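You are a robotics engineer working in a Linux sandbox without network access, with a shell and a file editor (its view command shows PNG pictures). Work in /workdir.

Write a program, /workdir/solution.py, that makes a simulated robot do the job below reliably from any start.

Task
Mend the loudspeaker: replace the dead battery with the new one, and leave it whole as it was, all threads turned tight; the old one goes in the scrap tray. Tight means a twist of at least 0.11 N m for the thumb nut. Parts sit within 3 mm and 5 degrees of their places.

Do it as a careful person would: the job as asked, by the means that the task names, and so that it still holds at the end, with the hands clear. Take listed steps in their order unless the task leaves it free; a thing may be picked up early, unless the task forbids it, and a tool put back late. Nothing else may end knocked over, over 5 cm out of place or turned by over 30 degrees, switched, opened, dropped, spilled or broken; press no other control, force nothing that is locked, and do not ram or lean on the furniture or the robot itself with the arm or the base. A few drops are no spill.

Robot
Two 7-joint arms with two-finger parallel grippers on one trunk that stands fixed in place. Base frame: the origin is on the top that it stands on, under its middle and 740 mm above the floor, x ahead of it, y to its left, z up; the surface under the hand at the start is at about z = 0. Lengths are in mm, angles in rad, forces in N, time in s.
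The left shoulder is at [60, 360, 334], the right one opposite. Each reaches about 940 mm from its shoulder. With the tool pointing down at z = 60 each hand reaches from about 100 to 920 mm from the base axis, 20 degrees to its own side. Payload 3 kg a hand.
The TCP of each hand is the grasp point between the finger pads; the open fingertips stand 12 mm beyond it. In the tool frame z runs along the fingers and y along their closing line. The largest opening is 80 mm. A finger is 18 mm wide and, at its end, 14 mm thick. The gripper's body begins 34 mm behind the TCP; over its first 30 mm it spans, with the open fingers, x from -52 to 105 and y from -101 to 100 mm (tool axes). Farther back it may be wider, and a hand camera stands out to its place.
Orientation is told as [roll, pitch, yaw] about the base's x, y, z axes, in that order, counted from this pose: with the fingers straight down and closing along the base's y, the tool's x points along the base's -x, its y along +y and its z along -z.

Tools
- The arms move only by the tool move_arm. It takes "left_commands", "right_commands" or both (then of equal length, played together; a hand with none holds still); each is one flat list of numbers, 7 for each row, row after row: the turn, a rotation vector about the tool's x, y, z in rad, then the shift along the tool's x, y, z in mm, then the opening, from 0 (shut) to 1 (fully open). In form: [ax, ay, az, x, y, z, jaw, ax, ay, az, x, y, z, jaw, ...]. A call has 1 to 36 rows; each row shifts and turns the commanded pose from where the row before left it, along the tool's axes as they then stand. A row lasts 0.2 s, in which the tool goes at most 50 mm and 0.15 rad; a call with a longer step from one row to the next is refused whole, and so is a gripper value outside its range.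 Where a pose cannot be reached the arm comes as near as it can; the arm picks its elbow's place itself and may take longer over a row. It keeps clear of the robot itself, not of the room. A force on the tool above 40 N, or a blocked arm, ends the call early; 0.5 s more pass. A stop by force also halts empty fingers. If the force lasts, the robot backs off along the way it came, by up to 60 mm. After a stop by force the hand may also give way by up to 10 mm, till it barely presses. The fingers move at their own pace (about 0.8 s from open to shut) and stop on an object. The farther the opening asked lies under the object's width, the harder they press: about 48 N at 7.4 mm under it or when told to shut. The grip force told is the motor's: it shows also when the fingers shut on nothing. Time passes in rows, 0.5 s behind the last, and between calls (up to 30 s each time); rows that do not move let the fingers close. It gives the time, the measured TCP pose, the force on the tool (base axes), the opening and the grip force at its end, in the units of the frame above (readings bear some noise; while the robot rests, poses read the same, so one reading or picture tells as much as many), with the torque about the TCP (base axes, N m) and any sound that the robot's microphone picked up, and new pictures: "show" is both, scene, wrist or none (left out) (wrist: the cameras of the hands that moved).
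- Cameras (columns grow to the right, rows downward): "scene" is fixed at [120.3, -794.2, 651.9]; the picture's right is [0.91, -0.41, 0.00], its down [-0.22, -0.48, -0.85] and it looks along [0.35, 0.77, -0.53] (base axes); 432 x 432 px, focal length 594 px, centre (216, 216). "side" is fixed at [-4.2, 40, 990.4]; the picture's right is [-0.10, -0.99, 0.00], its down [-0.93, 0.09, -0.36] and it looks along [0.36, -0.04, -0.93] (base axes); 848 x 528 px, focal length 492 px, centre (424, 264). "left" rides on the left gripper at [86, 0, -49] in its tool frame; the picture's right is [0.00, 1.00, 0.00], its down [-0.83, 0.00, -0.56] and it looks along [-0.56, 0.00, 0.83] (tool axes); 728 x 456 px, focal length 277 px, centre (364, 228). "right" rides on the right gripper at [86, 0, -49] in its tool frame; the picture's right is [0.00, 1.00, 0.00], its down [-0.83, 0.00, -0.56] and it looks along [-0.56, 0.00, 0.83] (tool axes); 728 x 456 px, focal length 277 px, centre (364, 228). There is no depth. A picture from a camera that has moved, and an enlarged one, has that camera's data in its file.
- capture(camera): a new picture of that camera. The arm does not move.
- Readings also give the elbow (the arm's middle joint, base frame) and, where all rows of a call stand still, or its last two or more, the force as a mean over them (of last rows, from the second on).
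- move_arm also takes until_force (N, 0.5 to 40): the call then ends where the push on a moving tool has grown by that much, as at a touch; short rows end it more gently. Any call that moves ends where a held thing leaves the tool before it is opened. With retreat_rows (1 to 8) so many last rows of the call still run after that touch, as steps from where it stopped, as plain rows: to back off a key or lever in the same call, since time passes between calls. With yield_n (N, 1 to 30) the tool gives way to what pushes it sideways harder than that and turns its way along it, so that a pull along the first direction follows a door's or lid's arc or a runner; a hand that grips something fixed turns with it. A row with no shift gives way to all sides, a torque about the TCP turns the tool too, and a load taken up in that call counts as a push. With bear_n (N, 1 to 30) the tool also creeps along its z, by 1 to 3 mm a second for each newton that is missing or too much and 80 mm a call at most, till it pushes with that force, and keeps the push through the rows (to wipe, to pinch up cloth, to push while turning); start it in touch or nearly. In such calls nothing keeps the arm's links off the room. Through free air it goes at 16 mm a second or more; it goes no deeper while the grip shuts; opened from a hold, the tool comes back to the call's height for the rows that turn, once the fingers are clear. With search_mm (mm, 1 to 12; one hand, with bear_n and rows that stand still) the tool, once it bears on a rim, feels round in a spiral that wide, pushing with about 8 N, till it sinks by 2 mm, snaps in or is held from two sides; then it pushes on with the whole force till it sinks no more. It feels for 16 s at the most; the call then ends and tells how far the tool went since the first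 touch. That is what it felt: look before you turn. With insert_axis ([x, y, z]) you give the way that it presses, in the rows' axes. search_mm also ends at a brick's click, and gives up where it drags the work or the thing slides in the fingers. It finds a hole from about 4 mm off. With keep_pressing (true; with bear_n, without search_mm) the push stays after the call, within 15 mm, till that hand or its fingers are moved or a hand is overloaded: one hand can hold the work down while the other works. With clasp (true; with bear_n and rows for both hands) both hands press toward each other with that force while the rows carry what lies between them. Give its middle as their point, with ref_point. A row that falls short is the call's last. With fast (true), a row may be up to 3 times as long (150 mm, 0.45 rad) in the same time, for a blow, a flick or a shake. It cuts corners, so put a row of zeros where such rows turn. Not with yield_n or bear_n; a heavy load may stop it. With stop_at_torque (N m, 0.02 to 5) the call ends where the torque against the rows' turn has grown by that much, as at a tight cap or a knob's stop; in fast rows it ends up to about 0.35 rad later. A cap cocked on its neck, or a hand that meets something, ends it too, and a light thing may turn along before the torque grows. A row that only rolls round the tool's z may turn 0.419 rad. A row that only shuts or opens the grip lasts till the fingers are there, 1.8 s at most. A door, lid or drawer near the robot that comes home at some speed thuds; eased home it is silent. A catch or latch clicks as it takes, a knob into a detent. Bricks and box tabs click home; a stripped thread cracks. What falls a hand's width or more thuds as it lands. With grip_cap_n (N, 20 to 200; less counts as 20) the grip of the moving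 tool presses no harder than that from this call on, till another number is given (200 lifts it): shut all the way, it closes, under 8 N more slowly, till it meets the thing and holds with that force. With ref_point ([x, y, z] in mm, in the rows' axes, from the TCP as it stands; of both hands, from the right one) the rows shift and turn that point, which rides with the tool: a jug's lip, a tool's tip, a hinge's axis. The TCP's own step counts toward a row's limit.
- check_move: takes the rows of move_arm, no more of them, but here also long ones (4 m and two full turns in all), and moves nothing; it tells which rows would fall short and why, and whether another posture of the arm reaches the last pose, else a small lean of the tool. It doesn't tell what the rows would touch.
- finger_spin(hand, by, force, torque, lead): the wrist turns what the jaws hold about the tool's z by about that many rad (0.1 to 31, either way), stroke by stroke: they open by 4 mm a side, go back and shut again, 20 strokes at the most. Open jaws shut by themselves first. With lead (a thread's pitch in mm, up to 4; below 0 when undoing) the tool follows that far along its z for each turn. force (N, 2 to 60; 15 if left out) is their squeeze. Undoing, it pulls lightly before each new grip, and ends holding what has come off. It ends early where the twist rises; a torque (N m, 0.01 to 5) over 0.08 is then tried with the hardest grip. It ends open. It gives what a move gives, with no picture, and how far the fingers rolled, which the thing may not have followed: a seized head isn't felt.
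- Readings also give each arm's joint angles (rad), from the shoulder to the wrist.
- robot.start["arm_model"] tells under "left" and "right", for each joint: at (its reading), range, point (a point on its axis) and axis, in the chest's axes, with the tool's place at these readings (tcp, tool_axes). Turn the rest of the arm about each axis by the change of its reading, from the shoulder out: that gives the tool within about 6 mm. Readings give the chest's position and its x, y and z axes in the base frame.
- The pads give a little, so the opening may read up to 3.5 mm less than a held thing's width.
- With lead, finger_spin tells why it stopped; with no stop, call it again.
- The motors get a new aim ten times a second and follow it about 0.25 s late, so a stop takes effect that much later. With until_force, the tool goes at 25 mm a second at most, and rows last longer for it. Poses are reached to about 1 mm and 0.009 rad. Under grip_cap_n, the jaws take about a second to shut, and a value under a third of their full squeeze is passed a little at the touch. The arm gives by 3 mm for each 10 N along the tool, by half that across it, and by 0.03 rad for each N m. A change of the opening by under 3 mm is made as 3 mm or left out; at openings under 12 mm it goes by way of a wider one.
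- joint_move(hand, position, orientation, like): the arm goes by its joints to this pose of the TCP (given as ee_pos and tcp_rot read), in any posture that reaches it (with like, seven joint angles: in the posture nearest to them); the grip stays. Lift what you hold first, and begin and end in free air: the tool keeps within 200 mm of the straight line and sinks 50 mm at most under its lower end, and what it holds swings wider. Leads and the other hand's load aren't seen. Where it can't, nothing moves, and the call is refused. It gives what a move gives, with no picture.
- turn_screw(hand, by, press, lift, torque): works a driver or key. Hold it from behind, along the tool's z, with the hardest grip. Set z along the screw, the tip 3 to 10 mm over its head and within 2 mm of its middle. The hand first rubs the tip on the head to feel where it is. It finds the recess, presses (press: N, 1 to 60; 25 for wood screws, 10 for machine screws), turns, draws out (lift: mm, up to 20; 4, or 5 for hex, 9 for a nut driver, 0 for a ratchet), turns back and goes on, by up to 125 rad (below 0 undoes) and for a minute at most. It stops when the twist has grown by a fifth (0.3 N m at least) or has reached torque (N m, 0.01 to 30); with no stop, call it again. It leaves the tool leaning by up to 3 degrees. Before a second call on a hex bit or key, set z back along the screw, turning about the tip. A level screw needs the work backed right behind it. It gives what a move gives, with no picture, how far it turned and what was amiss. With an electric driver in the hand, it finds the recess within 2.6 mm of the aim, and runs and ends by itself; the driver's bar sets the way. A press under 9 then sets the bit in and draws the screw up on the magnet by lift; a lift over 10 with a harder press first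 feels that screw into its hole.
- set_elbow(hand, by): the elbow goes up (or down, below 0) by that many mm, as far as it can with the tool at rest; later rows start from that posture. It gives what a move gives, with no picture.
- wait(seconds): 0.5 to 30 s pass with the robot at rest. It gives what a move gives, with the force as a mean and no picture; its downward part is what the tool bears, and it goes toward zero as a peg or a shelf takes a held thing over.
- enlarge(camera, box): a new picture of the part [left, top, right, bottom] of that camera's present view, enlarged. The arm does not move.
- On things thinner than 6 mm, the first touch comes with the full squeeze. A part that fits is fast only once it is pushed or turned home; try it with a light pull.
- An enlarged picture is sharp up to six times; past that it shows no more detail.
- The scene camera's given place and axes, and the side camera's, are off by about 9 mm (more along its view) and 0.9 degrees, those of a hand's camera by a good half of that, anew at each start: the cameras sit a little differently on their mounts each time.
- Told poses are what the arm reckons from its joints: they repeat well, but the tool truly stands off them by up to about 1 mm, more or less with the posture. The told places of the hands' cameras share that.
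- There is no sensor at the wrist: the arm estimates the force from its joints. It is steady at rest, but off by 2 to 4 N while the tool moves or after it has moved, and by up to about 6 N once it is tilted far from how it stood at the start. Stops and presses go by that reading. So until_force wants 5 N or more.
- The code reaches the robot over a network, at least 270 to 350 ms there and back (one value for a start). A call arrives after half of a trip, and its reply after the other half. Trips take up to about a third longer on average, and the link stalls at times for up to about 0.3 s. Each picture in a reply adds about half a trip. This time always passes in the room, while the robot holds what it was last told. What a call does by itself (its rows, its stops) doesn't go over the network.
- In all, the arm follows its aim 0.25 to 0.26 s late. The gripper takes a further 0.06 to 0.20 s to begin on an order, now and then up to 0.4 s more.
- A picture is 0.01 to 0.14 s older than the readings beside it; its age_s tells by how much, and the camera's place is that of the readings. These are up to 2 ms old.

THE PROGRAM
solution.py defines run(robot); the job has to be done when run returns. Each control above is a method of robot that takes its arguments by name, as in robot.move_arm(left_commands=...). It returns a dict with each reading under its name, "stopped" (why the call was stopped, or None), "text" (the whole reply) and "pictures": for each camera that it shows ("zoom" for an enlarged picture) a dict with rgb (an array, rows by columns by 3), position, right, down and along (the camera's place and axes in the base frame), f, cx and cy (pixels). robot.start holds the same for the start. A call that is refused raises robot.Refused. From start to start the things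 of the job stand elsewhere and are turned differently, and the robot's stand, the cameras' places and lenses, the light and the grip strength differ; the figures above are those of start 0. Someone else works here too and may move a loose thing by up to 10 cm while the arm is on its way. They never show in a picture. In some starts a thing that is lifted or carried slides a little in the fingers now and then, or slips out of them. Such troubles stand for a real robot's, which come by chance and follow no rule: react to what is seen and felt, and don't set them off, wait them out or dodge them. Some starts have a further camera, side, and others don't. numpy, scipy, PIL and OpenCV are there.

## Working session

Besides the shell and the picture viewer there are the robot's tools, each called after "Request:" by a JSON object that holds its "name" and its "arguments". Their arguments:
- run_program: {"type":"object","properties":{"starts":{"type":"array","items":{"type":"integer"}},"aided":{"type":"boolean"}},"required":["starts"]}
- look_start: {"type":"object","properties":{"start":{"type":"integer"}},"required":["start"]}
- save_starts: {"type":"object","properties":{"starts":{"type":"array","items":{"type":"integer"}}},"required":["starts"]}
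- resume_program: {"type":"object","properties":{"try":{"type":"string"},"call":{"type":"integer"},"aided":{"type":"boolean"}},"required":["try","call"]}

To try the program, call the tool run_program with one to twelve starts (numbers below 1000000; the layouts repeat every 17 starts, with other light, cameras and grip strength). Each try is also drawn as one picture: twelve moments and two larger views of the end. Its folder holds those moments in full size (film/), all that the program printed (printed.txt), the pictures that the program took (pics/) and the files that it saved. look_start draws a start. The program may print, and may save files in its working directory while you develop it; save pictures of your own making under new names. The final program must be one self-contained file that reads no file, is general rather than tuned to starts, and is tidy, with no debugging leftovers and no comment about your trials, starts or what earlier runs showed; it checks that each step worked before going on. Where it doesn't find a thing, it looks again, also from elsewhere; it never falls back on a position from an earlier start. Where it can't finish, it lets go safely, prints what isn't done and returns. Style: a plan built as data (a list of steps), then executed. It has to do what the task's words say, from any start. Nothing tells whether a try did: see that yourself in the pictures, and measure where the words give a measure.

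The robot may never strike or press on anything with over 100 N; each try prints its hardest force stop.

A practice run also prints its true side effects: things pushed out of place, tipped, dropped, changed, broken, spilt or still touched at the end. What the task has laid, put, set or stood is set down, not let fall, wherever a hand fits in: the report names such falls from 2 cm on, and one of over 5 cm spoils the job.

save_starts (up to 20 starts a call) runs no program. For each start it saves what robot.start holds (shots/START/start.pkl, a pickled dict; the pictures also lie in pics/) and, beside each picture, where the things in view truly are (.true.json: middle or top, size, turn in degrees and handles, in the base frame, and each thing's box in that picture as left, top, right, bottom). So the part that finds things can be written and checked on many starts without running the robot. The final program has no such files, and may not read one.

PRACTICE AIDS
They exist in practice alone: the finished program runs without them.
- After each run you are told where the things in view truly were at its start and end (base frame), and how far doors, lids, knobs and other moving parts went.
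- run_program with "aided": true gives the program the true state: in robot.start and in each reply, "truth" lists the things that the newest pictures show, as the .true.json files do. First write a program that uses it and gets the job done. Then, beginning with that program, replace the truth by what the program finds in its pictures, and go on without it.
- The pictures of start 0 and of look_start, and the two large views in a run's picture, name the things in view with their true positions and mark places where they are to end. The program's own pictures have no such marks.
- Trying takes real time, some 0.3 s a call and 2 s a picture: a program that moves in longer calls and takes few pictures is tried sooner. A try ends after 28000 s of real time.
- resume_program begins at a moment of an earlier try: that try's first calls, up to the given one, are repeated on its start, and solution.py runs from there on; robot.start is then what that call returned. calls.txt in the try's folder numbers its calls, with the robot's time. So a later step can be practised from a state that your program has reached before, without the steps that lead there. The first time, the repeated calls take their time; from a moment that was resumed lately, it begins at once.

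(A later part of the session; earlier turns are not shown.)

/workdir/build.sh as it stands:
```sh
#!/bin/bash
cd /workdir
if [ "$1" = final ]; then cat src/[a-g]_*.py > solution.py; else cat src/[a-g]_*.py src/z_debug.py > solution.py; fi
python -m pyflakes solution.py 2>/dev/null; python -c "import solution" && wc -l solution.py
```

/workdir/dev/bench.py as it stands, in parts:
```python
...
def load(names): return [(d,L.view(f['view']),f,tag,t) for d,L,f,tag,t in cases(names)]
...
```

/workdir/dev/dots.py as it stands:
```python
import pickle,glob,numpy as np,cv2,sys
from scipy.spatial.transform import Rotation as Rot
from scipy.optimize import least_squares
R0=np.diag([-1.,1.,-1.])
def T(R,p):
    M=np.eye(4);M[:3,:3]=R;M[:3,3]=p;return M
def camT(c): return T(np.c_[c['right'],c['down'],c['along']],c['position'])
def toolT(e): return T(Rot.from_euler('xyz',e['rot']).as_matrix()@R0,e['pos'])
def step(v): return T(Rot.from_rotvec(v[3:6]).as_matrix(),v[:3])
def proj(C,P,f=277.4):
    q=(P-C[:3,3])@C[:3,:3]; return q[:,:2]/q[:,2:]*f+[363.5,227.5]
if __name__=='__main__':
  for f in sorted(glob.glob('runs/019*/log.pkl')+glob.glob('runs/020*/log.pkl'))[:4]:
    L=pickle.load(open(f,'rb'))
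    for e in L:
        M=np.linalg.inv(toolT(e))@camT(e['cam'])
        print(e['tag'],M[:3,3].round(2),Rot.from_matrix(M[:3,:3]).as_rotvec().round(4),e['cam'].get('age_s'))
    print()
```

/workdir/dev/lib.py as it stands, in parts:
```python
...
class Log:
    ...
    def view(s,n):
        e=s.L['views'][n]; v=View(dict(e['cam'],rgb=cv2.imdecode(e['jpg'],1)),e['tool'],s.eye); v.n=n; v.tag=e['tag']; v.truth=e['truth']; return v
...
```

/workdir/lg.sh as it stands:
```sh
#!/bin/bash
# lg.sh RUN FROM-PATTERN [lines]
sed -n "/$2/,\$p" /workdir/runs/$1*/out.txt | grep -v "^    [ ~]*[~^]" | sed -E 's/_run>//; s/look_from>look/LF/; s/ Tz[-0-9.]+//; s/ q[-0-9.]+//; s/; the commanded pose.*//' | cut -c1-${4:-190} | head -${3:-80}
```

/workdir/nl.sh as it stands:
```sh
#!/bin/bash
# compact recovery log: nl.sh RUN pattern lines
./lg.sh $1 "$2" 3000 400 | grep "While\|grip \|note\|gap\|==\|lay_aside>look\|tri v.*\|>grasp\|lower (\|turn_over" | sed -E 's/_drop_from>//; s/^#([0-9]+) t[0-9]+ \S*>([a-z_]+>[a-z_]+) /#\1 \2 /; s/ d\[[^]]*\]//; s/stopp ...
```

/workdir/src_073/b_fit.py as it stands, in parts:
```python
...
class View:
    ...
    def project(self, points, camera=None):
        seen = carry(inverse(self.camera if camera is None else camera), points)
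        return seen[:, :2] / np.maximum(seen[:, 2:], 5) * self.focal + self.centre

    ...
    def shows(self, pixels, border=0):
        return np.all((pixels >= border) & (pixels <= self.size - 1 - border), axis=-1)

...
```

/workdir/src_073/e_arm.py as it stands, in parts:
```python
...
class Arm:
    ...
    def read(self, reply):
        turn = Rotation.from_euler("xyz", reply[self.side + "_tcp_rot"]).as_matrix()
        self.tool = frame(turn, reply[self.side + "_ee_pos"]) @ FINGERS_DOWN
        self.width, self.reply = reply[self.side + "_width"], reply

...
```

Request:
{"name": "run_program", "arguments": {"starts": [102,103,104,105,106,107,108,109,110,111,112,113], "aided": true}}

```text
start 102: the program ran to its end; ended at 859 s after 183 calls; force stops 0; side effects: none; picture: runs/074_start102/film.png
truly, at the start (base frame, mm): new battery middle [201.0, -104.0, 5.0], turned -62.0 degrees; grille cover middle [318.0, 30.0, 40.0], turned -90.0 degrees; scrap tray top [366.0, -155.0, 4.0], turned -103.0 degrees; leaflet middle [586.0, -17.0, 133.0], turned -95.0 degrees; power bank sleeve middle [468.0, -425.0, 41.0], turned -90.0 degrees; scrap tray middle [366.0, -155.0, 12.0], turned 77.0 degrees; upper cell spacer middle [403.0, -490.0, 12.0], turned -90.0 degrees; round cell middle [258.0, -380.0, 36.0], turned -90.0 degrees; speaker back shell middle [318.0, 30.0, 28.0], turned -90.0 degrees; round cell middle [258.0, -414.0, 36.0], turned -90.0 degrees; lower cell spacer middle [338.0, -490.0, 7.0], turned -90.0 degrees; round cell middle [258.0, -448.0, 36.0], turned -90.0 degrees; round cell middle [258.0, -482.0, 36.0], turned -90.0 degrees; round cell middle [258.0, -516.0, 36.0], turned -90.0 degrees; usb module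 middle [408.0, -605.0, 6.0], turned -90.0 degrees
truly, at the end (base frame, mm): new battery middle [201.0, -104.0, 5.0], turned -62.0 degrees; amplifier board middle [316.0, 31.0, 45.0], turned -90.0 degrees; driver plate middle [325.0, 335.0, 8.0], turned -90.0 degrees; thumb nut middle [385.0, 216.0, 5.0], turned 21.0 degrees; thumb nut middle [265.0, 230.0, 5.0], turned 121.0 degrees; grille cover middle [205.0, 35.0, 21.0], turned -90.0 degrees; dead battery middle [317.0, 30.0, 23.0], turned -90.0 degrees; scrap tray top [366.0, -155.0, 4.0], turned -103.0 degrees; speaker back shell middle [318.0, 30.0, 28.0], turned -90.0 degrees; leaflet middle [586.0, -17.0, 133.0], turned -95.0 degrees; scrap tray middle [366.0, -155.0, 12.0], turned 77.0 degrees
While DROPPING board (317.7 30.0 73.0 | -89.5 t0.2)
While trying to take out the board: the board slipped out of the fingers.
While trying to take out the board: the board's place could not be measured.
While trying to take out the board: the board's place could not be measured.
While trying to take out the board: the board's place could not be measured.
While trying to take out the board: the board's place could not be measured.
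While trying to take out the board: the board's place could not be measured.
While trying to take out the board: the board's place could not be measured.
While trying to take out the board: the board's place could not be measured.
While trying to take out the board: the board's place could not be measured.
While trying to take out the board: the board's place could not be measured.
While trying to take out the board: the board's place could not be measured. cpu 34

start 103: the program ran to its end; ended at 3161 s after 750 calls; force stops 0; side effects: pb sleeve tipped; pb sleeve was pushed out of place; picture: runs/074_start103/film.png
truly, at the start (base frame, mm): new battery middle [153.0, 117.0, 5.0], turned -145.0 degrees; grille cover middle [268.0, 80.0, 40.0], turned -90.0 degrees; scrap tray top [216.0, -171.0, 4.0], turned 133.0 degrees; leaflet middle [509.0, 50.0, 133.0], turned -84.0 degrees; power bank sleeve middle [418.0, -375.0, 41.0], turned -90.0 degrees; upper cell spacer middle [353.0, -440.0, 12.0], turned -90.0 degrees; scrap tray middle [216.0, -171.0, 12.0], turned -47.0 degrees; round cell middle [208.0, -330.0, 36.0], turned -90.0 degrees; speaker back shell middle [268.0, 80.0, 28.0], turned -90.0 degrees; round cell middle [208.0, -364.0, 36.0], turned -90.0 degrees; lower cell spacer middle [288.0, -440.0, 7.0], turned -90.0 degrees
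truly, at the end (base frame, mm): new battery middle [268.0, 81.0, 23.0], turned -90.0 degrees; amplifier board middle [267.0, 81.0, 33.0], turned 90.0 degrees; driver plate middle [268.0, 81.0, 39.0], turned -90.0 degrees; thumb nut middle [341.0, -174.0, 5.0], turned 28.0 degrees; thumb nut middle [268.0, 22.0, 51.0], turned -122.0 degrees; grille cover middle [294.0, 290.0, 21.0], turned -90.0 degrees; dead battery middle [214.0, -165.0, 9.0], turned -77.0 degrees; scrap tray top [216.0, -171.0, 4.0], turned 133.0 degrees; power bank sleeve middle [356.0, -377.0, 30.0], turned -88.0 degrees; upper cell spacer middle [345.0, -438.0, 12.0], turned -74.0 degrees; usb module middle [358.0, -555.0, 6.0], turned -90.0 degrees; round cell middle [208.0, -500.0, 36.0], turned -90.0 degrees; lower cell spacer middle [288.0, -440.0, 7.0], turned -90.0 degrees; round cell middle [208.0, -466.0, 36.0], turned -90.0 degrees; round cell middle [208.0, -432.0, 36.0], turned -90.0 degrees; round cell middle [208.0, -398.0, 36.0], turned -90.0 degrees
While DROPPING left nut (340.0 -175.0 73.5 | -180.0 t0.0)
While trying to unscrew the left nut: the left nut slipped out of the fingers.
While trying to unscrew the left nut: a pose was out of reach.
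While DROPPING new battery (202.7 100.4 41.0 | -121.6 t0.1)
While trying to put in the new battery: the new battery slipped out of the fingers.
While DROPPING board (332.6 81.2 72.7 | -90.3 t0.3)
While trying to put back the board: the board slipped out of the fingers.
While trying to put back the board: the board does not lie where it was put.
While trying to put back the board: the fingers met something on their way to the board.
While trying to screw the left nut tight: the fingers met something on their way to the left nut.
While trying to screw the left nut tight: the fingers met something on their way to the left nut.
While trying to screw the left nut tight: the fingers met something on their way to the left nut. cpu 421

start 104: the program ran to its end; ended at 854 s after 241 calls; force stops 0; side effects: none; picture: runs/074_start104/film.png
truly, at the start (base frame, mm): new battery middle [222.0, -42.0, 5.0], turned -56.0 degrees; grille cover middle [318.0, 80.0, 40.0], turned -90.0 degrees; scrap tray top [383.0, -163.0, 4.0], turned 73.0 degrees; leaflet middle [613.0, 176.0, 133.0], turned -96.0 degrees; power bank sleeve middle [468.0, -375.0, 41.0], turned -90.0 degrees; scrap tray middle [383.0, -163.0, 12.0], turned -107.0 degrees; speaker back shell middle [318.0, 80.0, 28.0], turned -90.0 degrees; upper cell spacer middle [403.0, -440.0, 12.0], turned -90.0 degrees; round cell middle [258.0, -330.0, 36.0], turned -90.0 degrees; round cell middle [258.0, -364.0, 36.0], turned -90.0 degrees; lower cell spacer middle [338.0, -440.0, 7.0], turned -90.0 degrees; round cell middle [258.0, -398.0, 36.0], turned -90.0 degrees; round cell middle [258.0, -432.0, 36.0], turned -90.0 degrees; round cell middle [258.0, -466.0, 36.0], turned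 -90.0 degrees
truly, at the end (base frame, mm): new battery middle [318.0, 79.0, 23.0], turned -90.0 degrees; grille cover middle [318.0, 80.0, 40.0], turned -90.0 degrees; dead battery middle [384.0, -162.0, 9.0], turned -78.0 degrees; scrap tray top [383.0, -163.0, 4.0], turned 73.0 degrees; speaker back shell middle [318.0, 80.0, 28.0], turned -90.0 degrees; scrap tray middle [383.0, -163.0, 12.0], turned -107.0 degrees; leaflet middle [613.0, 176.0, 133.0], turned -96.0 degrees
While DROPPING cover (250.2 97.8 91.0 | -90.0 t0.1)
While trying to take off the cover: the cover slipped out of the fingers.
While DROPPING right nut (389.8 177.8 73.4 | -90.3 t0.0)
While trying to unscrew the right nut: the right nut slipped out of the fingers.
While DROPPING left nut (280.0 275.0 73.0 | -89.8 t0.0)
While trying to unscrew the left nut: the left nut slipped out of the fingers.
The loudspeaker is mended. cpu 36

start 105: the program ran to its end; ended at 831 s after 234 calls; force stops 0; side effects: none; picture: runs/074_start105/film.png
truly, at the start (base frame, mm): new battery middle [352.0, -41.0, 5.0], turned -27.0 degrees; grille cover middle [318.0, 130.0, 40.0], turned -90.0 degrees; scrap tray top [373.0, -181.0, 4.0], turned 103.0 degrees; leaflet middle [583.0, 198.0, 133.0], turned -93.0 degrees; power bank sleeve middle [468.0, -325.0, 41.0], turned -90.0 degrees; scrap tray middle [373.0, -181.0, 12.0], turned -77.0 degrees; round cell middle [258.0, -280.0, 36.0], turned -90.0 degrees; upper cell spacer middle [403.0, -390.0, 12.0], turned -90.0 degrees; round cell middle [258.0, -314.0, 36.0], turned -90.0 degrees; speaker back shell middle [318.0, 130.0, 28.0], turned -90.0 degrees; lower cell spacer middle [338.0, -390.0, 7.0], turned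 -90.0 degrees; round cell middle [258.0, -348.0, 36.0], turned -90.0 degrees; round cell middle [258.0, -382.0, 36.0], turned -90.0 degrees; round cell middle [258.0, -416.0, 36.0], turned -90.0 degrees
truly, at the end (base frame, mm): new battery middle [318.0, 129.0, 23.0], turned -90.0 degrees; grille cover middle [318.0, 130.0, 40.0], turned -90.0 degrees; dead battery middle [376.0, -185.0, 9.0], turned -77.0 degrees; scrap tray top [373.0, -181.0, 4.0], turned 103.0 degrees; speaker back shell middle [318.0, 130.0, 28.0], turned -90.0 degrees; leaflet middle [583.0, 198.0, 133.0], turned -93.0 degrees; scrap tray middle [373.0, -181.0, 12.0], turned -77.0 degrees
While DROPPING right nut (242.8 7.4 73.2 | -90.0 t0.1)
While trying to unscrew the right nut: the right nut slipped out of the fingers.
While DROPPING left nut (330.1 220.2 73.0 | -112.4 t0.2)
While trying to unscrew the left nut: the left nut slipped out of the fingers.
The loudspeaker is mended. cpu 29

start 106: the program ran to its end; ended at 735 s after 220 calls; force stops 0; side effects: none; picture: runs/074_start106/film.png
truly, at the start (base frame, mm): new battery middle [405.0, -39.0, 5.0], turned -126.0 degrees; grille cover middle [318.0, 130.0, 40.0], turned -90.0 degrees; scrap tray top [258.0, -100.0, 4.0], turned 55.0 degrees; leaflet middle [576.0, 37.0, 133.0], turned -83.0 degrees; power bank sleeve middle [468.0, -325.0, 41.0], turned -90.0 degrees; speaker back shell middle [318.0, 130.0, 28.0], turned -90.0 degrees; scrap tray middle [258.0, -100.0, 12.0], turned -125.0 degrees; upper cell spacer middle [403.0, -390.0, 12.0], turned -90.0 degrees; round cell middle [258.0, -280.0, 36.0], turned -90.0 degrees; round cell middle [258.0, -314.0, 36.0], turned -90.0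 degrees
truly, at the end (base frame, mm): new battery middle [318.0, 130.0, 23.0], turned -90.0 degrees; grille cover middle [318.0, 130.0, 40.0], turned -90.0 degrees; dead battery middle [261.0, -101.0, 9.0], turned -95.0 degrees; scrap tray top [258.0, -100.0, 4.0], turned 55.0 degrees; leaflet middle [576.0, 37.0, 133.0], turned -83.0 degrees; speaker back shell middle [318.0, 130.0, 28.0], turned -90.0 degrees; scrap tray middle [258.0, -100.0, 12.0], turned -125.0 degrees
The loudspeaker is mended. cpu 17

start 107: the program ran to its end; ended at 905 s after 249 calls; force stops 0; side effects: none; picture: runs/074_start107/film.png
truly, at the start (base frame, mm): new battery middle [151.0, 48.0, 5.0], turned 158.0 degrees; grille cover middle [318.0, 230.0, 40.0], turned -90.0 degrees; scrap tray top [264.0, -37.0, 4.0], turned 177.0 degrees; leaflet middle [561.0, 303.0, 133.0], turned -95.0 degrees; power bank sleeve middle [468.0, -225.0, 41.0], turned -90.0 degrees; speaker back shell middle [318.0, 230.0, 28.0], turned -90.0 degrees
truly, at the end (base frame, mm): new battery middle [317.0, 229.0, 23.0], turned -89.0 degrees; grille cover middle [318.0, 230.0, 40.0], turned -90.0 degrees; dead battery middle [266.0, -39.0, 9.0], turned -122.0 degrees; scrap tray top [264.0, -37.0, 4.0], turned 177.0 degrees; speaker back shell middle [318.0, 230.0, 28.0], turned -90.0 degrees; leaflet middle [561.0, 303.0, 133.0], turned -95.0 degrees; scrap tray middle [264.0, -37.0, 12.0], turned -3.0 degrees
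While DROPPING dead battery (265.8 -39.2 73.7 | -123.0 t0.0)
While trying to put the dead battery in the scrap tray: the dead battery slipped out of the fingers.
While DROPPING new battery (190.7 94.3 65.0 | -172.4 t0.3)
While trying to put in the new battery: the new battery slipped out of the fingers.
While DROPPING new battery (228.2 26.2 65.0 | -127.9 t179.9)
While trying to put in the new battery: the new battery slipped out of the fingers.
The loudspeaker is mended. cpu 44

start 108: the program ran to its end; ended at 1581 s after 377 calls; force stops 0; side effects: none; picture: runs/074_start108/film.png
truly, at the start (base frame, mm): new battery middle [353.0, 155.0, 5.0], turned 175.0 degrees; grille cover middle [268.0, 130.0, 40.0], turned -90.0 degrees; scrap tray top [257.0, -97.0, 4.0], turned -104.0 degrees; leaflet middle [535.0, 140.0, 133.0], turned -93.0 degrees; power bank sleeve middle [418.0, -325.0, 41.0], turned -90.0 degrees; scrap tray middle [257.0, -97.0, 12.0], turned 76.0 degrees
truly, at the end (base frame, mm): new battery middle [268.0, 129.0, 23.0], turned -90.0 degrees; grille cover middle [268.0, 130.0, 40.0], turned -90.0 degrees; dead battery middle [260.0, -96.0, 9.0], turned -104.0 degrees; scrap tray top [257.0, -97.0, 4.0], turned -104.0 degrees; speaker back shell middle [268.0, 130.0, 28.0], turned -90.0 degrees; scrap tray middle [257.0, -97.0, 12.0], turned 76.0 degrees; leaflet middle [535.0, 140.0, 133.0], turned -93.0 degrees
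While DROPPING board (320.2 207.9 67.0 | -89.4 t0.1)
While trying to take out the board: the board slipped out of the fingers.
While DROPPING new battery (285.9 99.0 70.6 | -112.2 t0.0)
While trying to put in the new battery: the new battery slipped out of the fingers.
While DROPPING new battery (272.8 29.7 67.1 | -140.0 t5.4)
While trying to put in the new battery: the new battery slipped out of the fingers.
While trying to put in the new battery: the new battery is nowhere to be seen.
While trying to put in the new battery: the new battery is nowhere to be seen.
While trying to put in the new battery: the new battery is nowhere to be seen.
The loudspeaker is mended. cpu 159

start 109: the program ran to its end; ended at 933 s after 257 calls; force stops 0; side effects: none; picture: runs/074_start109/film.png
truly, at the start (base frame, mm): new battery middle [355.0, 6.0, 5.0], turned 64.0 degrees; grille cover middle [268.0, 80.0, 40.0], turned -90.0 degrees; scrap tray top [324.0, -130.0, 4.0], turned -107.0 degrees; leaflet middle [514.0, 119.0, 133.0], turned -93.0 degrees; scrap tray middle [324.0, -130.0, 12.0], turned 73.0 degrees; power bank sleeve middle [418.0, -375.0, 41.0], turned -90.0 degrees; speaker back shell middle [268.0, 80.0, 28.0], turned -90.0 degrees
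truly, at the end (base frame, mm): new battery middle [268.0, 79.0, 23.0], turned -90.0 degrees; grille cover middle [268.0, 80.0, 40.0], turned -90.0 degrees; dead battery middle [326.0, -128.0, 9.0], turned -107.0 degrees; scrap tray top [324.0, -130.0, 4.0], turned -107.0 degrees; speaker back shell middle [268.0, 80.0, 28.0], turned -90.0 degrees; scrap tray middle [324.0, -130.0, 12.0], turned 73.0 degrees; leaflet middle [514.0, 119.0, 133.0], turned -93.0 degrees
While DROPPING cover (279.8 173.1 91.0 | -90.0 t0.1)
While trying to take off the cover: the cover slipped out of the fingers.
While DROPPING right nut (396.1 -183.7 109.6 | 8.0 t0.0)
While trying to unscrew the right nut: the right nut slipped out of the fingers.
While DROPPING left nut (294.5 39.3 85.9 | -161.8 t0.2)
While trying to unscrew the left nut: the left nut slipped out of the fingers.
The loudspeaker is mended. cpu 40

start 110: the program ran to its end; ended at 905 s after 251 calls; force stops 0; side effects: none; picture: runs/074_start110/film.png
truly, at the start (base frame, mm): new battery middle [226.0, 200.0, 5.0], turned 66.0 degrees; grille cover middle [318.0, 30.0, 40.0], turned -90.0 degrees; scrap tray top [381.0, -281.0, 4.0], turned 93.0 degrees; leaflet middle [523.0, 59.0, 133.0], turned -88.0 degrees; speaker back shell middle [318.0, 30.0, 28.0], turned -90.0 degrees; power bank sleeve middle [468.0, -425.0, 41.0], turned -90.0 degrees; scrap tray middle [381.0, -281.0, 12.0], turned -87.0 degrees
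truly, at the end (base frame, mm): grille cover middle [318.0, 30.0, 40.0], turned -90.0 degrees; dead battery middle [382.0, -282.0, 9.0], turned -88.0 degrees; scrap tray top [381.0, -281.0, 4.0], turned 93.0 degrees; leaflet middle [523.0, 59.0, 133.0], turned -88.0 degrees; speaker back shell middle [318.0, 30.0, 28.0], turned -90.0 degrees; scrap tray middle [381.0, -281.0, 12.0], turned -87.0 degrees
While DROPPING cover (318.0 29.2 91.0 | -89.9 t0.1)
While trying to take off the cover: the cover slipped out of the fingers.
While DROPPING right nut (312.4 159.9 73.0 | -89.9 t0.0)
While trying to unscrew the right nut: the right nut slipped out of the fingers.
While DROPPING left nut (319.7 14.5 73.0 | -15.6 t0.1)
While trying to screw the left nut tight: the left nut slipped out of the fingers.
The loudspeaker is mended. cpu 37

start 111: the program ran to its end; ended at 903 s after 249 calls; force stops 0; side effects: none; picture: runs/074_start111/film.png
truly, at the start (base frame, mm): new battery middle [414.0, 163.0, 5.0], turned 44.0 degrees; grille cover middle [318.0, 130.0, 40.0], turned -90.0 degrees; scrap tray top [429.0, -93.0, 4.0], turned 168.0 degrees; leaflet middle [570.0, 249.0, 133.0], turned -87.0 degrees; scrap tray middle [429.0, -93.0, 12.0], turned -12.0 degrees; power bank sleeve middle [468.0, -325.0, 41.0], turned -90.0 degrees; round cell middle [258.0, -280.0, 36.0], turned -90.0 degrees; round cell middle [258.0, -314.0, 36.0], turned -90.0 degrees; speaker back shell middle [318.0, 130.0, 28.0], turned -90.0 degrees; round cell middle [258.0, -348.0, 36.0], turned -90.0 degrees; round cell middle [258.0, -382.0, 36.0], turned -90.0 degrees
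truly, at the end (base frame, mm): new battery middle [318.0, 130.0, 23.0], turned -90.0 degrees; grille cover middle [318.0, 130.0, 40.0], turned -90.0 degrees; dead battery middle [430.0, -92.0, 9.0], turned -102.0 degrees; scrap tray top [429.0, -93.0, 4.0], turned 168.0 degrees; speaker back shell middle [318.0, 130.0, 28.0], turned -90.0 degrees; scrap tray middle [429.0, -93.0, 12.0], turned -12.0 degrees; leaflet middle [570.0, 249.0, 133.0], turned -87.0 degrees
While DROPPING right nut (205.0 -25.0 73.1 | -90.1 t0.0)
While trying to unscrew the right nut: the right nut slipped out of the fingers.
While DROPPING driver plate (317.7 130.4 73.0 | -89.5 t0.4)
While trying to take out the driver plate: the driver plate slipped out of the fingers.
While DROPPING right nut (243.0 14.2 73.0 | -4.4 t0.0)
While trying to screw the right nut tight: the right nut slipped out of the fingers.
The loudspeaker is mended. cpu 43

start 112: the program ran to its end; ended at 812 s after 241 calls; force stops 0; side effects: none; picture: runs/074_start112/film.png
truly, at the start (base frame, mm): new battery middle [425.0, 267.0, 5.0], turned -113.0 degrees; grille cover middle [318.0, 230.0, 40.0], turned -90.0 degrees; scrap tray top [400.0, -23.0, 4.0], turned -170.0 degrees; leaflet middle [601.0, 309.0, 133.0], turned -92.0 degrees; scrap tray middle [400.0, -23.0, 12.0], turned 10.0 degrees; speaker back shell middle [318.0, 230.0, 28.0], turned -90.0 degrees; power bank sleeve middle [468.0, -225.0, 41.0], turned -90.0 degrees
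truly, at the end (base frame, mm): new battery middle [318.0, 229.0, 23.0], turned -90.0 degrees; grille cover middle [318.0, 230.0, 40.0], turned -90.0 degrees; dead battery middle [401.0, -22.0, 9.0], turned -80.0 degrees; scrap tray top [400.0, -23.0, 4.0], turned -170.0 degrees; speaker back shell middle [318.0, 230.0, 28.0], turned -90.0 degrees; scrap tray middle [400.0, -23.0, 12.0], turned 10.0 degrees; leaflet middle [601.0, 309.0, 133.0], turned -92.0 degrees
While DROPPING driver plate (266.7 120.5 73.0 | -89.7 t0.1)
While trying to take out the driver plate: the driver plate slipped out of the fingers.
The loudspeaker is mended. cpu 31

start 113: the program ran to its end; ended at 876 s after 250 calls; force stops 0; side effects: none; picture: runs/074_start113/film.png
truly, at the start (base frame, mm): new battery middle [398.0, 24.0, 5.0], turned -154.0 degrees; grille cover middle [318.0, 130.0, 40.0], turned -90.0 degrees; scrap tray top [297.0, -107.0, 4.0], turned 101.0 degrees; leaflet middle [571.0, 18.0, 133.0], turned -86.0 degrees; power bank sleeve middle [468.0, -325.0, 41.0], turned -90.0 degrees; upper cell spacer middle [403.0, -390.0, 12.0], turned -90.0 degrees
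truly, at the end (base frame, mm): new battery middle [318.0, 129.0, 23.0], turned -89.0 degrees; grille cover middle [318.0, 130.0, 40.0], turned -90.0 degrees; dead battery middle [298.0, -104.0, 9.0], turned -79.0 degrees; scrap tray top [297.0, -107.0, 4.0], turned 101.0 degrees; leaflet middle [571.0, 18.0, 133.0], turned -86.0 degrees; speaker back shell middle [318.0, 130.0, 28.0], turned -90.0 degrees; scrap tray middle [297.0, -107.0, 12.0], turned -79.0 degrees
While DROPPING cover (273.2 128.0 97.0 | -89.9 t0.2)
While trying to take off the cover: the cover slipped out of the fingers.
While DROPPING right nut (243.7 77.2 73.7 | -142.4 t0.0)
While trying to unscrew the right nut: the right nut slipped out of the fingers.
The loudspeaker is mended. cpu 32
```

```bash
cd /workdir; ./lg.sh 074_start102 "DROPPING board" 50 220 | grep -v "spot v"
```

```text
While DROPPING board (317.7 30.0 73.0 | -89.5 t0.2)
#94 t324 remove>lay_aside>touch_down>lower>_drop_from>LF>look (385.8 32.7 86.8 | 0.7 t0.2) d[0.8, -0.2, -0.5] F[-0.6, 0.0, -0.3] w0.0
While trying to take out the board: the board slipped out of the fingers.
#95 t329 survey>look_down>_drop_from>LF (338.5 -65.4 359.3 | 89.9 t17.2) d[1.0, 0.2, -0.7] F[0.8, 1.0, -0.8] w79.4
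#96 t333 recover>locate>look_down>_drop_from>LF (385.6 0.5 319.3 | 89.9 t17.2) d[-0.3, -0.3, -0.7] F[-0.9, 0.0, 2.0] w79.4
#97 t336 recover>locate>look_down>_drop_from>LF (355.7 91.0 320.6 | 89.9 t17.2) d[-0.2, 0.2, 0.6] F[-0.2, -0.7, 0.2] w79.4
#98 t338 recover>locate>look_down>untwist>swing (355.9 90.8 320.7 | 90.0 t17.2) d[0.1, -0.1, 0.5] F[-0.1, -0.9, -0.2] w79.4
#99 t340 recover>locate>look_down>_drop_from>LF (435.2 -89.3 320.0 | 90.0 t17.3) d[-0.7, -0.1, 0.0] F[0.5, -0.1, -0.6] w79.4
     tri v35 board ['(316.4 30.8 41.4 | 90.7 t12.4) a0.75'] TRUE [([316.0, 31.0, 45.0], -90.0, 17, [24.0, 66.0])]
#100 t346 recover>locate>look_round>_drop_from>LF (316.5 30.9 131.1 | 90.0 t0.0) d[0.1, 0.1, -0.3] F[1.4, -0.8, 1.0] w79.4
#101 t351 recover>locate>look_round>_drop_from>LF (316.6 31.2 130.9 | -150.2 t0.3) d[0.2, 0.4, -0.5] F[-0.3, 0.4, 1.8] w79.4
#102 t359 recover>locate>look_round>_drop_from>LF (316.9 31.3 130.7 | -30.2 t0.2) d[0.5, 0.5, -0.7] F[1.6, -1.3, 1.4] w79.4
     tri v38 board ['(317.1 30.4 41.5 | 91.2 t16.9) a0.77'] TRUE [([316.0, 31.0, 45.0], -90.0, 17, [24.0, 66.0])]
     fit v38 board (317.3 30.2 40.7 | 91.2 t16.9) -> (317.3 30.2 40.7 | 91.2 t17.0) a0.75 TRUE [316.0, 31.0] -90.0 17 z24.0
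     fit v38 board (317.3 30.2 40.7 | -88.8 t16.9) -> (317.3 30.2 40.7 | -88.8 t17.0) a0.75 TRUE [316.0, 31.0] -90.0 17 z24.0
     fit v38 board (316.9 30.5 42.3 | 18.1 t163.1) -> (316.9 30.5 42.2 | 18.4 t163.0) a0.75 TRUE [316.0, 31.0] -90.0 17 z24.0
     fit v38 board (316.9 30.5 42.3 | -161.9 t163.1) -> (316.9 30.5 42.2 | -161.6 t163.0) a0.75 TRUE [316.0, 31.0] -90.0 17 z24.0
     fit v38 board (317.3 30.2 40.7 | 91.2 t17.0) -> (317.3 30.2 40.7 | 91.2 t17.0) a0.75 TRUE [316.0, 31.0] -90.0 17 z24.0
     fit v38 board (317.3 30.2 0.0 | 90.0 t0.0) -> (319.8 33.3 -0.0 | 90.8 t0.0) a0.09 TRUE [316.0, 31.0] -90.0 17 z24.0
     note board (317.3 30.2 40.7 | 91.2 t17.0)
     grip 3 0 False c0.1
     grip 3 0 False c0.1
#103 t365 recover>set_right>inspect>_drop_from>LF (313.7 33.2 114.8 | -0.2 t10.4) d[-0.0, 0.4, -0.2] F[0.2, -2.4, 0.8] w79.4
     fit v41 board (317.3 30.2 40.7 | 91.2 t17.0) -> (317.3 30.4 40.7 | 91.3 t17.0) a0.87 TRUE [316.0, 31.0] -90.0 17 z24.0
     grip 3 0 False c-0.2
#104 t372 recover>set_right>inspect>_drop_from>LF (314.0 33.6 114.9 | -177.2 t32.7) d[0.3, 0.7, -0.1] F[-0.4, 1.7, 0.6] w79.4
     fit v42 board (317.3 30.4 40.7 | -88.7 t17.0) -> (317.5 30.4 40.7 | -88.6 t17.0) a0.76 TRUE [316.0, 31.0] -90.0 17 z24.0
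     grip 3 0 False c-0.9
#105 t379 recover>set_right>inspect>_drop_from>LF (314.2 33.0 114.8 | -0.3 t10.5) d[0.3, 0.1, -0.2] F[0.8, 0.2, -0.4] w79.4
     fit v43 board (317.5 30.4 40.7 | 91.4 t17.0) -> (317.4 30.4 40.7 | 91.3 t17.0) a0.86 TRUE [316.0, 31.0] -90.0 17 z24.0
     grip 3 0 False c-0.2
#106 t386 recover>set_right>inspect>_drop_from>LF (314.0 33.0 115.0 | -177.3 t32.4) d[0.2, 0.0, -0.0] F[-0.6, -0.9, 2.0] w79.4
     fit v44 board (317.4 30.4 40.7 | -88.7 t17.0) -> (317.3 30.4 40.7 | -88.6 t17.0) a0.77 TRUE [316.0, 31.0] -90.0 17 z24.0
     grip 3 0 False c-0.9
#107 t393 recover>set_right>inspect>_drop_from>LF (314.4 32.5 115.2 | -0.1 t10.4) d[0.7, -0.4, 0.2] F[0.0, -0.8, 0.3] w79.4
     fit v45 board (317.3 30.4 40.7 | 91.4 t17.0) -> (317.3 30.1 40.7 | 91.3 t17.0) a0.83 TRUE [316.0, 31.0] -90.0 17 z24.0
     grip 3 0 False c-0.2
#108 t400 recover>set_right>inspect>_drop_from>LF (314.0 32.6 114.9 | -177.3 t32.5) d[0.2, -0.0, -0.1] F[0.7, -0.2, 2.0] w79.4
     fit v46 board (317.3 30.1 40.7 | -88.7 t17.0) -> (317.6 30.0 40.7 | -88.6 t17.0) a0.77 TRUE [316.0, 31.0] -90.0 17 z24.0
While trying to take out the board: the board's place could not be measured.
#109 t404 survey>look_down>_drop_from>LF (336.9 -64.9 360.7 | 89.8 t17.1) d[-0.6, 0.7, 0.7] F[0.2, 0.8, -1.4] w79.4
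```

```bash
cd /workdir; ./nl.sh 074_start103 "DROPPING left" 24 200; echo ...; ./nl.sh 074_start103 "DROPPING board" 90 200
```

```text
While DROPPING left nut (340 -175 73.5 | -180 t0)
While trying to unscrew the left nut: the left nut slipped out of the fingers.
     tri v25 left nut ['(349.6 -377.1 15.2 | -2 t86.8) a0.71', '(210.7 -104.8 18.4 | 161.2 t85.8) a0.49', '(339.5 -176.8 34.4 | 113.9 t109.7) a0.25'] TRUE [<341, -174, 5 y28 t0>, <309, -115, 5 y26 t0>
     tri v28 left nut ['(353.2 -383.4 59.4 | -18.1 t107.1) a0.35'] TRUE []
     note left nut (353.3 -389.4 71.6 | 179.8 t71.5)
     grip 57 1 False c65.1
     grip 57 1 False c65.1
     tri v32 left nut ['(350.4 -376.9 13.6 | 172.8 t93.8) a0.58', '(353.5 -427.1 38.1 | -8 t80.8) a0.21', '(340.4 -175.4 14.5 | 1.2 t77) a0.47'] TRUE [<341, -174, 5 y28 t0>, <309, -115, 5 y26 t0>]
     tri v35 left nut ['(353.3 -384.4 68.9 | 12.8 t109.1) a0.36'] TRUE []
     note left nut (353.3 -391.2 71.5 | -179.8 t79.1)
     grip 57 1 False c80.5
     tri v39 left nut ['(358.4 -366.1 64.1 | -9 t75.8) a0.75', '(340.7 -176 15.1 | 50.5 t78.4) a0.47'] TRUE [<341, -174, 5 y28 t0>, <309, -115, 5 y26 t0>]
     tri v42 left nut ['(350.2 -378.8 18.3 | 6 t89.8) a0.60'] TRUE [<341, -174, 5 y28 t0>, <309, -115, 5 y26 t0>]
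     note left nut (349.7 -384 14.5 | -176.3 t98.8)
     grip 26 1 True c132
     tri v46 left nut ['(352.6 -372.2 36 | -1.4 t81.6) a0.71'] TRUE [<341, -174, 5 y28 t0>, <309, -115, 5 y26 t0>]
     tri v49 left nut ['(361.1 -382.2 19.4 | 65.9 t101.4) a0.19'] TRUE [<341, -174, 5 y28 t0>, <309, -115, 5 y26 t0>]
     note left nut (363.8 -383.1 9 | -105.5 t90)
     grip 24 1 True c61.5
     tri v53 left nut ['(359.6 -366 62.4 | -6 t81.5) a0.83', '(209.5 -104 16 | 161.6 t88.1) a0.51', '(340.2 -174.6 9.1 | 24.4 t76.1) a0.40'] TRUE [<341, -174, 5 y28 t0>, <309, -115, 5 y26 t0>]
     tri v56 left nut ['(349.6 -378.9 14.1 | -4.7 t89.9) a0.64'] TRUE [<341, -174, 5 y28 t0>, <309, -115, 5 y26 t0>]
     note left nut (349.1 -385.5 9 | -174.8 t90)
     grip 53 1 False c69.6
#118 set_right>grasp (344.7 -378.8 72.5 | 3.1 t0.3) F[0.3, -0.1, -0.9] w19.8 right hand out of reach, approached as far as the arm can: row 3 (row 3: the arm would meet the robot's body; short by 4 mm
...
While DROPPING board (332.6 81.2 72.7 | -90.3 t0.3)
While trying to put back the board: the board slipped out of the fingers.
     tri v144 board ['(325.2 81.3 1.9 | 89.4 t9.4) a0.84'] TRUE [<325, 82, 6 y-91 t5>]
     tri v147 board ['(325.3 81.4 2.7 | 94.3 t173.3) a0.70'] TRUE [<325, 82, 6 y-91 t5>]
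     note board (325.2 81.4 1.7 | -90.7 t6.4)
     grip 0 0 True c0
     grip 0 0 True c0
     grip 0 0 True c-1
#240 set_right>grasp (327.6 81.7 16.4 | -0.4 t6.3) F[1, -0.8, -0.3] w22.3
#241 grasp>look (327.5 81.7 16.5 | -0.4 t6.3) F[1, -0.5, -0.1] w11.2
#243 touch_down>lower (365.3 -175.6 24.9 | -0.1 t0.1) F[-0.4, -0.2, -0.5] w11.2 TOUCH
#244 touch_down>lower (365.4 -175.6 24.8 | -0.1 t0.2) F[-0.2, -0.3, 0.6] w11.2 TOUCH
     gap 3.5
#247 lay_aside>look (365.2 -175.4 85.2 | -0.1 t0.3) F[0.3, 0.4, -0.3] w20.9
While trying to put back the board: the board does not lie where it was put.
     tri v156 board ['(363.9 -175.5 6 | 91.6 t163.5) a0.87', '(364.1 -247.1 3.1 | 91.3 t19.6) a0.39', '(195.5 -389 11.7 | 66.4 t159.3) a0.46'] TRUE [<365, -175, 10 y-90 t15>]
     tri v159 board ['(364.4 -175.6 5.9 | 89.7 t164.6) a0.92'] TRUE [<365, -175, 10 y-90 t15>]
     note board (364.2 -175.6 5.1 | -89.8 t15.4)
     grip 0 0 True c0.7
     grip 0 0 True c0.7
     grip 0 0 True c-0.3
#257 set_right>grasp (368.8 -174.8 23.4 | 0 t15.3) F[-2, 0.8, 2.3] w22 TOUCH
While trying to put back the board: the fingers met something on their way to the board.
     grip 0 0 True c20.7
     grip 0 0 True c20.7
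     grip 0 0 True c41.7
     tri v167 board ['(380.7 -201.5 0.4 | -26.7 t179.6) a0.71', '(196.2 -388.4 14.5 | 70.7 t160.8) a0.47'] TRUE [<382, -201, 5 y-92 t0>]
     tri v170 board ['(381.5 -201.2 0.8 | 124.6 t179.1) a0.89'] TRUE [<382, -201, 5 y-92 t0>]
     note board (381.5 -201.2 0 | 88.2 t0)
     grip 0 0 True c1.5
     grip 0 0 True c1.5
#269 fetch>grasp (381.2 -200.6 15.3 | 178 t0.2) F[0.3, 0.3, 0.6] w22.3
#270 grasp>look (381.1 -200.6 15.4 | 178 t0.2) F[-0.1, 0.6, 0.6] w10.8
#272 insert>lower (268.8 80.5 44.7 | -0.5 t0.1) F[-0.7, 0, -0.6] w10.8 TOUCH
     gap 0.3
== put back the driver plate
     grip 0 0 True c0
     grip 0 0 True c0
     grip 0 0 True c-1
#278 fetch>grasp (340.9 -54.3 21 | -0.2 t0) F[-1.2, -0.2, -0.4] w56.2
#279 grasp>look (340.8 -54.3 21.1 | -0.2 t0) F[-1.7, -0.9, 2.5] w45.4
#281 insert>lower (268 80.7 51.8 | 89.4 t0.2) F[-1.6, -0.4, 0.2] w45.4 TOUCH
     gap -0.1
== screw the right nut tight
     grip 0 0 True c0
     grip 0 0 True c0
     grip 0 0 True c-1
#287 fetch>grasp (308.8 -115.3 14.3 | 0.6 t0.2) F[-1.5, -1.4, -1] w27.4
#288 grasp>look (308.6 -115.3 14.3 | 0.7 t0.2) F[-1.6, -1.5, -1] w16.6
#291 insert>lower (268.4 22.6 65.7 | -122 t0.3) F[-1.7, -1.7, 0.3] w16.6 TOUCH
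     gap -0
== screw the left nut tight
     grip 57 1 False c117.9
     grip 57 1 False c117.9
     grip 57 1 False c117
     grip 57 1 False c118
     grip 57 1 False c118
     grip 57 1 False c117.2
#318 set_right>grasp (347.7 -379.1 50.8 | 0.6 t16.5) F[-0.8, -1.6, 4.6] w19.8 TOUCH
While trying to screw the left nut tight: the fingers met something on their way to the left nut.
     grip 54 1 False c134.8
     grip 54 1 False c134.8
     tri v195 left nut ['(356.9 -366.3 60.9 | 9.7 t80.3) a0.75', '(219.5 -237.8 20.4 | 149.1 t97.5) a0.44', '(339.9 -177.4 36.5 | 95 t104.1) a0.40'] TRUE [<341, -174, 5 y28 t0>, <268, 22, 51 y-122 t0>
     tri v198 left nut ['(349.6 -378 14.3 | 4.3 t96.7) a0.57'] TRUE [<341, -174, 5 y28 t0>]
     note left nut (349.8 -381.9 9 | -178.2 t90)
     grip 57 1 False c136
     grip 57 1 False c136.7
     grip 57 1 False c137.7
     grip 57 1 False c137.7
     grip 57 1 False c136.8
#330 set_right>grasp (347.5 -378.9 51.5 | -0.5 t16.7) F[-1.5, -1.6, 4.9] w19.8 TOUCH
While trying to screw the left nut tight: the fingers met something on their way to the left nut.
     grip 54 1 False c154.3
     grip 54 1 False c154.3
     tri v206 left nut ['(356.9 -366.4 61 | 9.9 t80.3) a0.79', '(211 -104.7 17 | 161.6 t86) a0.47', '(340.6 -177.5 38 | 133.4 t108.9) a0.28'] TRUE [<341, -174, 5 y28 t0>, <268, 22, 51 y-122 t0>]
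     tri v209 left nut ['(350.3 -378.8 19 | -1.7 t93.4) a0.56'] TRUE [<341, -174, 5 y28 t0>]
     note left nut (350.7 -383.9 9 | -177.3 t90)
     grip 57 1 False c152.4
     grip 57 1 False c155.9
     grip 57 1 False c156.9
     grip 57 1 False c156.9
     grip 57 1 False c156.4
#342 set_right>grasp (347.6 -379.4 50.6 | 0.7 t16.2) F[0.2, -0.4, 6.3] w19.1 TOUCH
While trying to screw the left nut tight: the fingers met something on their way to the left nut.
     grip 59 1 False c172.8
     grip 59 1 False c172.8
     grip 59 1 False c171.6
     grip 54 1 False c172.5
     grip 54 1 False c172.5
     tri v218 left nut ['(356.9 -366.5 61.2 | 9.9 t80.3) a0.83', '(339.9 -176.5 30.1 | 122.7 t108.9) a0.24', '(281.7 -182.2 17.5 | 97.5 t90) a0.40'] TRUE [<341, -174, 5 y28 t0>, <268, 22, 51 y-122 t0>
```

```bash
cd /workdir; ./build.sh >/dev/null; cat dev/lib.py; cat > /tmp/t.py <<'EOF'
exec(open('dev/lib.py').read())
L=pickle.load(open('runs/074_start103/log.pkl','rb'))
ims=[cv2.imdecode(L['views'][i]['jpg'],1)[...,::-1] for i in (25,26,27,28,29,30)]
cv2.imwrite('v/a.png',np.vstack([np.hstack(ims[i:i+2]) for i in (0,2,4)]))
EOF
python3 /tmp/t.py
```

```text
import sys,time,pickle,glob,os; sys.path.insert(0,'dev')
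exec(''.join(open('src/'+f).read() for f in sorted(os.listdir('src')) if f[0] in 'abcdefg'))
import dots
np.set_printoptions(suppress=True,linewidth=170,legacy='1.25')
NOM=frame(Rotation.from_rotvec([-0.468,-0.468,1.5196]).as_matrix(),[86.0,0,-48.3])
_c=open('dev/cal.py').read(); exec(_c[_c.index('def draw'):_c.index('def shapefit')])
_c=open('dev/shapes.py').read(); exec(_c[_c.index('def joint'):_c.rindex('if __name__')])
def crop(v,items,pad=15,W=560,reach=3):
    q=np.vstack([v.project(carry(p,e[0].points)) for e,p in items]); a=np.clip(q.min(0)-pad,0,v.size-2).astype(int); b=np.clip(q.max(0)+pad,a+2,v.size).astype(int)
    return draw(v,items,reach=reach,box=(*a,*b),scale=max(1,min(6,int(W/max(b-a)))))
def survey_set(f):
    L=pickle.load(open(f,'rb')); eye=Eye(L[0]['cam'],dots.toolT(L[0]))
    mk=lambda e:View(dict(e['cam'],rgb=e['rgb']),dots.toolT(e),eye)
    v=mk(L[1]); eye.learn_table(v); V=[mk(e) for e in L]
    T={o['name']:flat(*o['centre'][:2],o['foot_top_z'][0],np.radians(o['yaw'])) for e in L for o in e['truth'] if 'centre' in o}
    cov=eye.calibrate(V[3:],T['grille cover'])
    return V,T,cov
SETS=sorted(glob.glob('runs/019*/log.pkl')+glob.glob('runs/02[01]*/log.pkl'))
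PARTS={p.name:p for p in (COVER,*NUTS,PLATE,BOARD,DEAD_CELL,NEW_CELL,SHELL,TRAY)}
class Log:
    def __init__(s,run):
        s.dir=glob.glob('runs/'+run+'*')[0] if not os.path.isdir('runs/'+run) else 'runs/'+run
        s.L=pickle.load(open(s.dir+'/log.pkl','rb')); s.eye=Eye.__new__(Eye); s.eye.mount=s.L['mount']; s.eye.table_colour=s.L['table']; s.fits=s.L['fits']
    def view(s,n):
        e=s.L['views'][n]; v=View(dict(e['cam'],rgb=cv2.imdecode(e['jpg'],1)),e['tool'],s.eye); v.n=n; v.tag=e['tag']; v.truth=e['truth']; return v
    def fit(s,n,k=0): return [f for f in s.fits if f['view']==n][k]
    def crop(s,n,k=0,**kw):
        f=s.fit(n,k); im=crop(s.view(n),[(PARTS[f['part']].edges,f['pose'])],**kw).copy(); cv2.putText(im,'%s v%d %.2f'%(s.dir[5:],n,f['agreement']),(3,16),0,.5,(0,0,255),1); return im
    def raw(s,n): return cv2.imdecode(s.L['views'][n]['jpg'],1)[...,::-1].copy()
```

View /workdir/v/a.png

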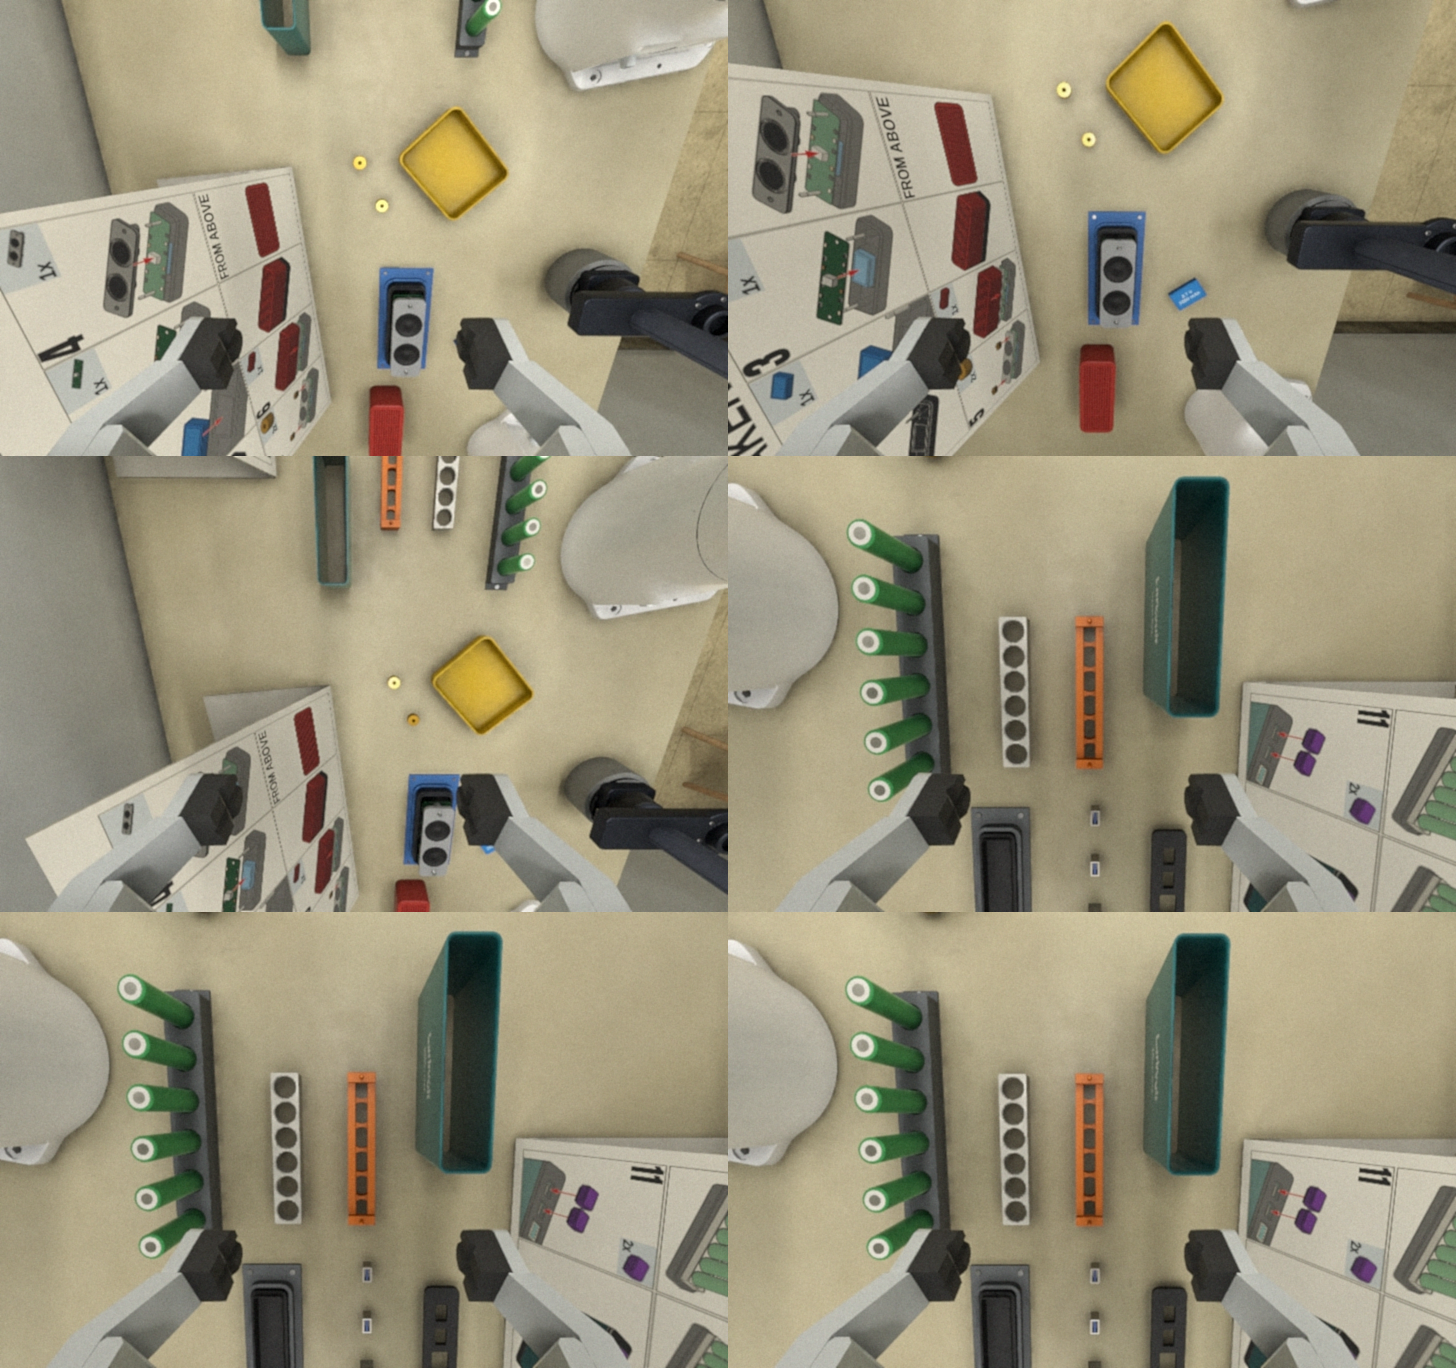

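```bash
cd /workdir; cat > /tmp/t.py <<'EOF'
exec(open('dev/lib.py').read())
import matplotlib
EOF
python3 /tmp/t.py 2>&1 | tail -1; cat > dev/t_brass.py <<'EOF'
exec(open('dev/lib.py').read())
rows=[]
for d in sorted(glob.glob('runs/0[5-7]*/log.pkl')):
    try: g=Log(d.split('/')[1])
    except Exception: continue
    for n,e in enumerate(g.L['views']):
        if not e['truth'] or not e['tag'].endswith('look_down>look_from>look') and 'look_down' not in e['tag']: continue
        nuts=[o for o in e['truth'] if o['name']=='thumb nut' and 'centre' in o and o['foot_top_z'][0]<1]
        orange=[o for o in e['truth'] if 'spacer' in o['name'] and 'upper' in o['name'] and 'centre' in o]
        if not nuts or n%2: continue
        v=g.view(n)
        for o in nuts:
            q=v.project(np.array([o['centre']],float))[0]
            if not v.shows(q,25): continue
            x,y=q.round().astype(int); rows.append((d,n,o['centre'],o.get('tilt'),v.scaled[y-20:y+21,x-20:x+21].copy(),cv2.imdecode(e['jpg'],1)[y-20:y+21,x-20:x+21].copy()))
pickle.dump(rows,open('/tmp/nuts.pkl','wb')); print(len(rows))
EOF
time python3 dev/t_brass.py
```

```text
ModuleNotFoundError: No module named 'matplotlib'
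1025
real	0m13.679s
user	0m12.001s
sys	0m1.592s
```

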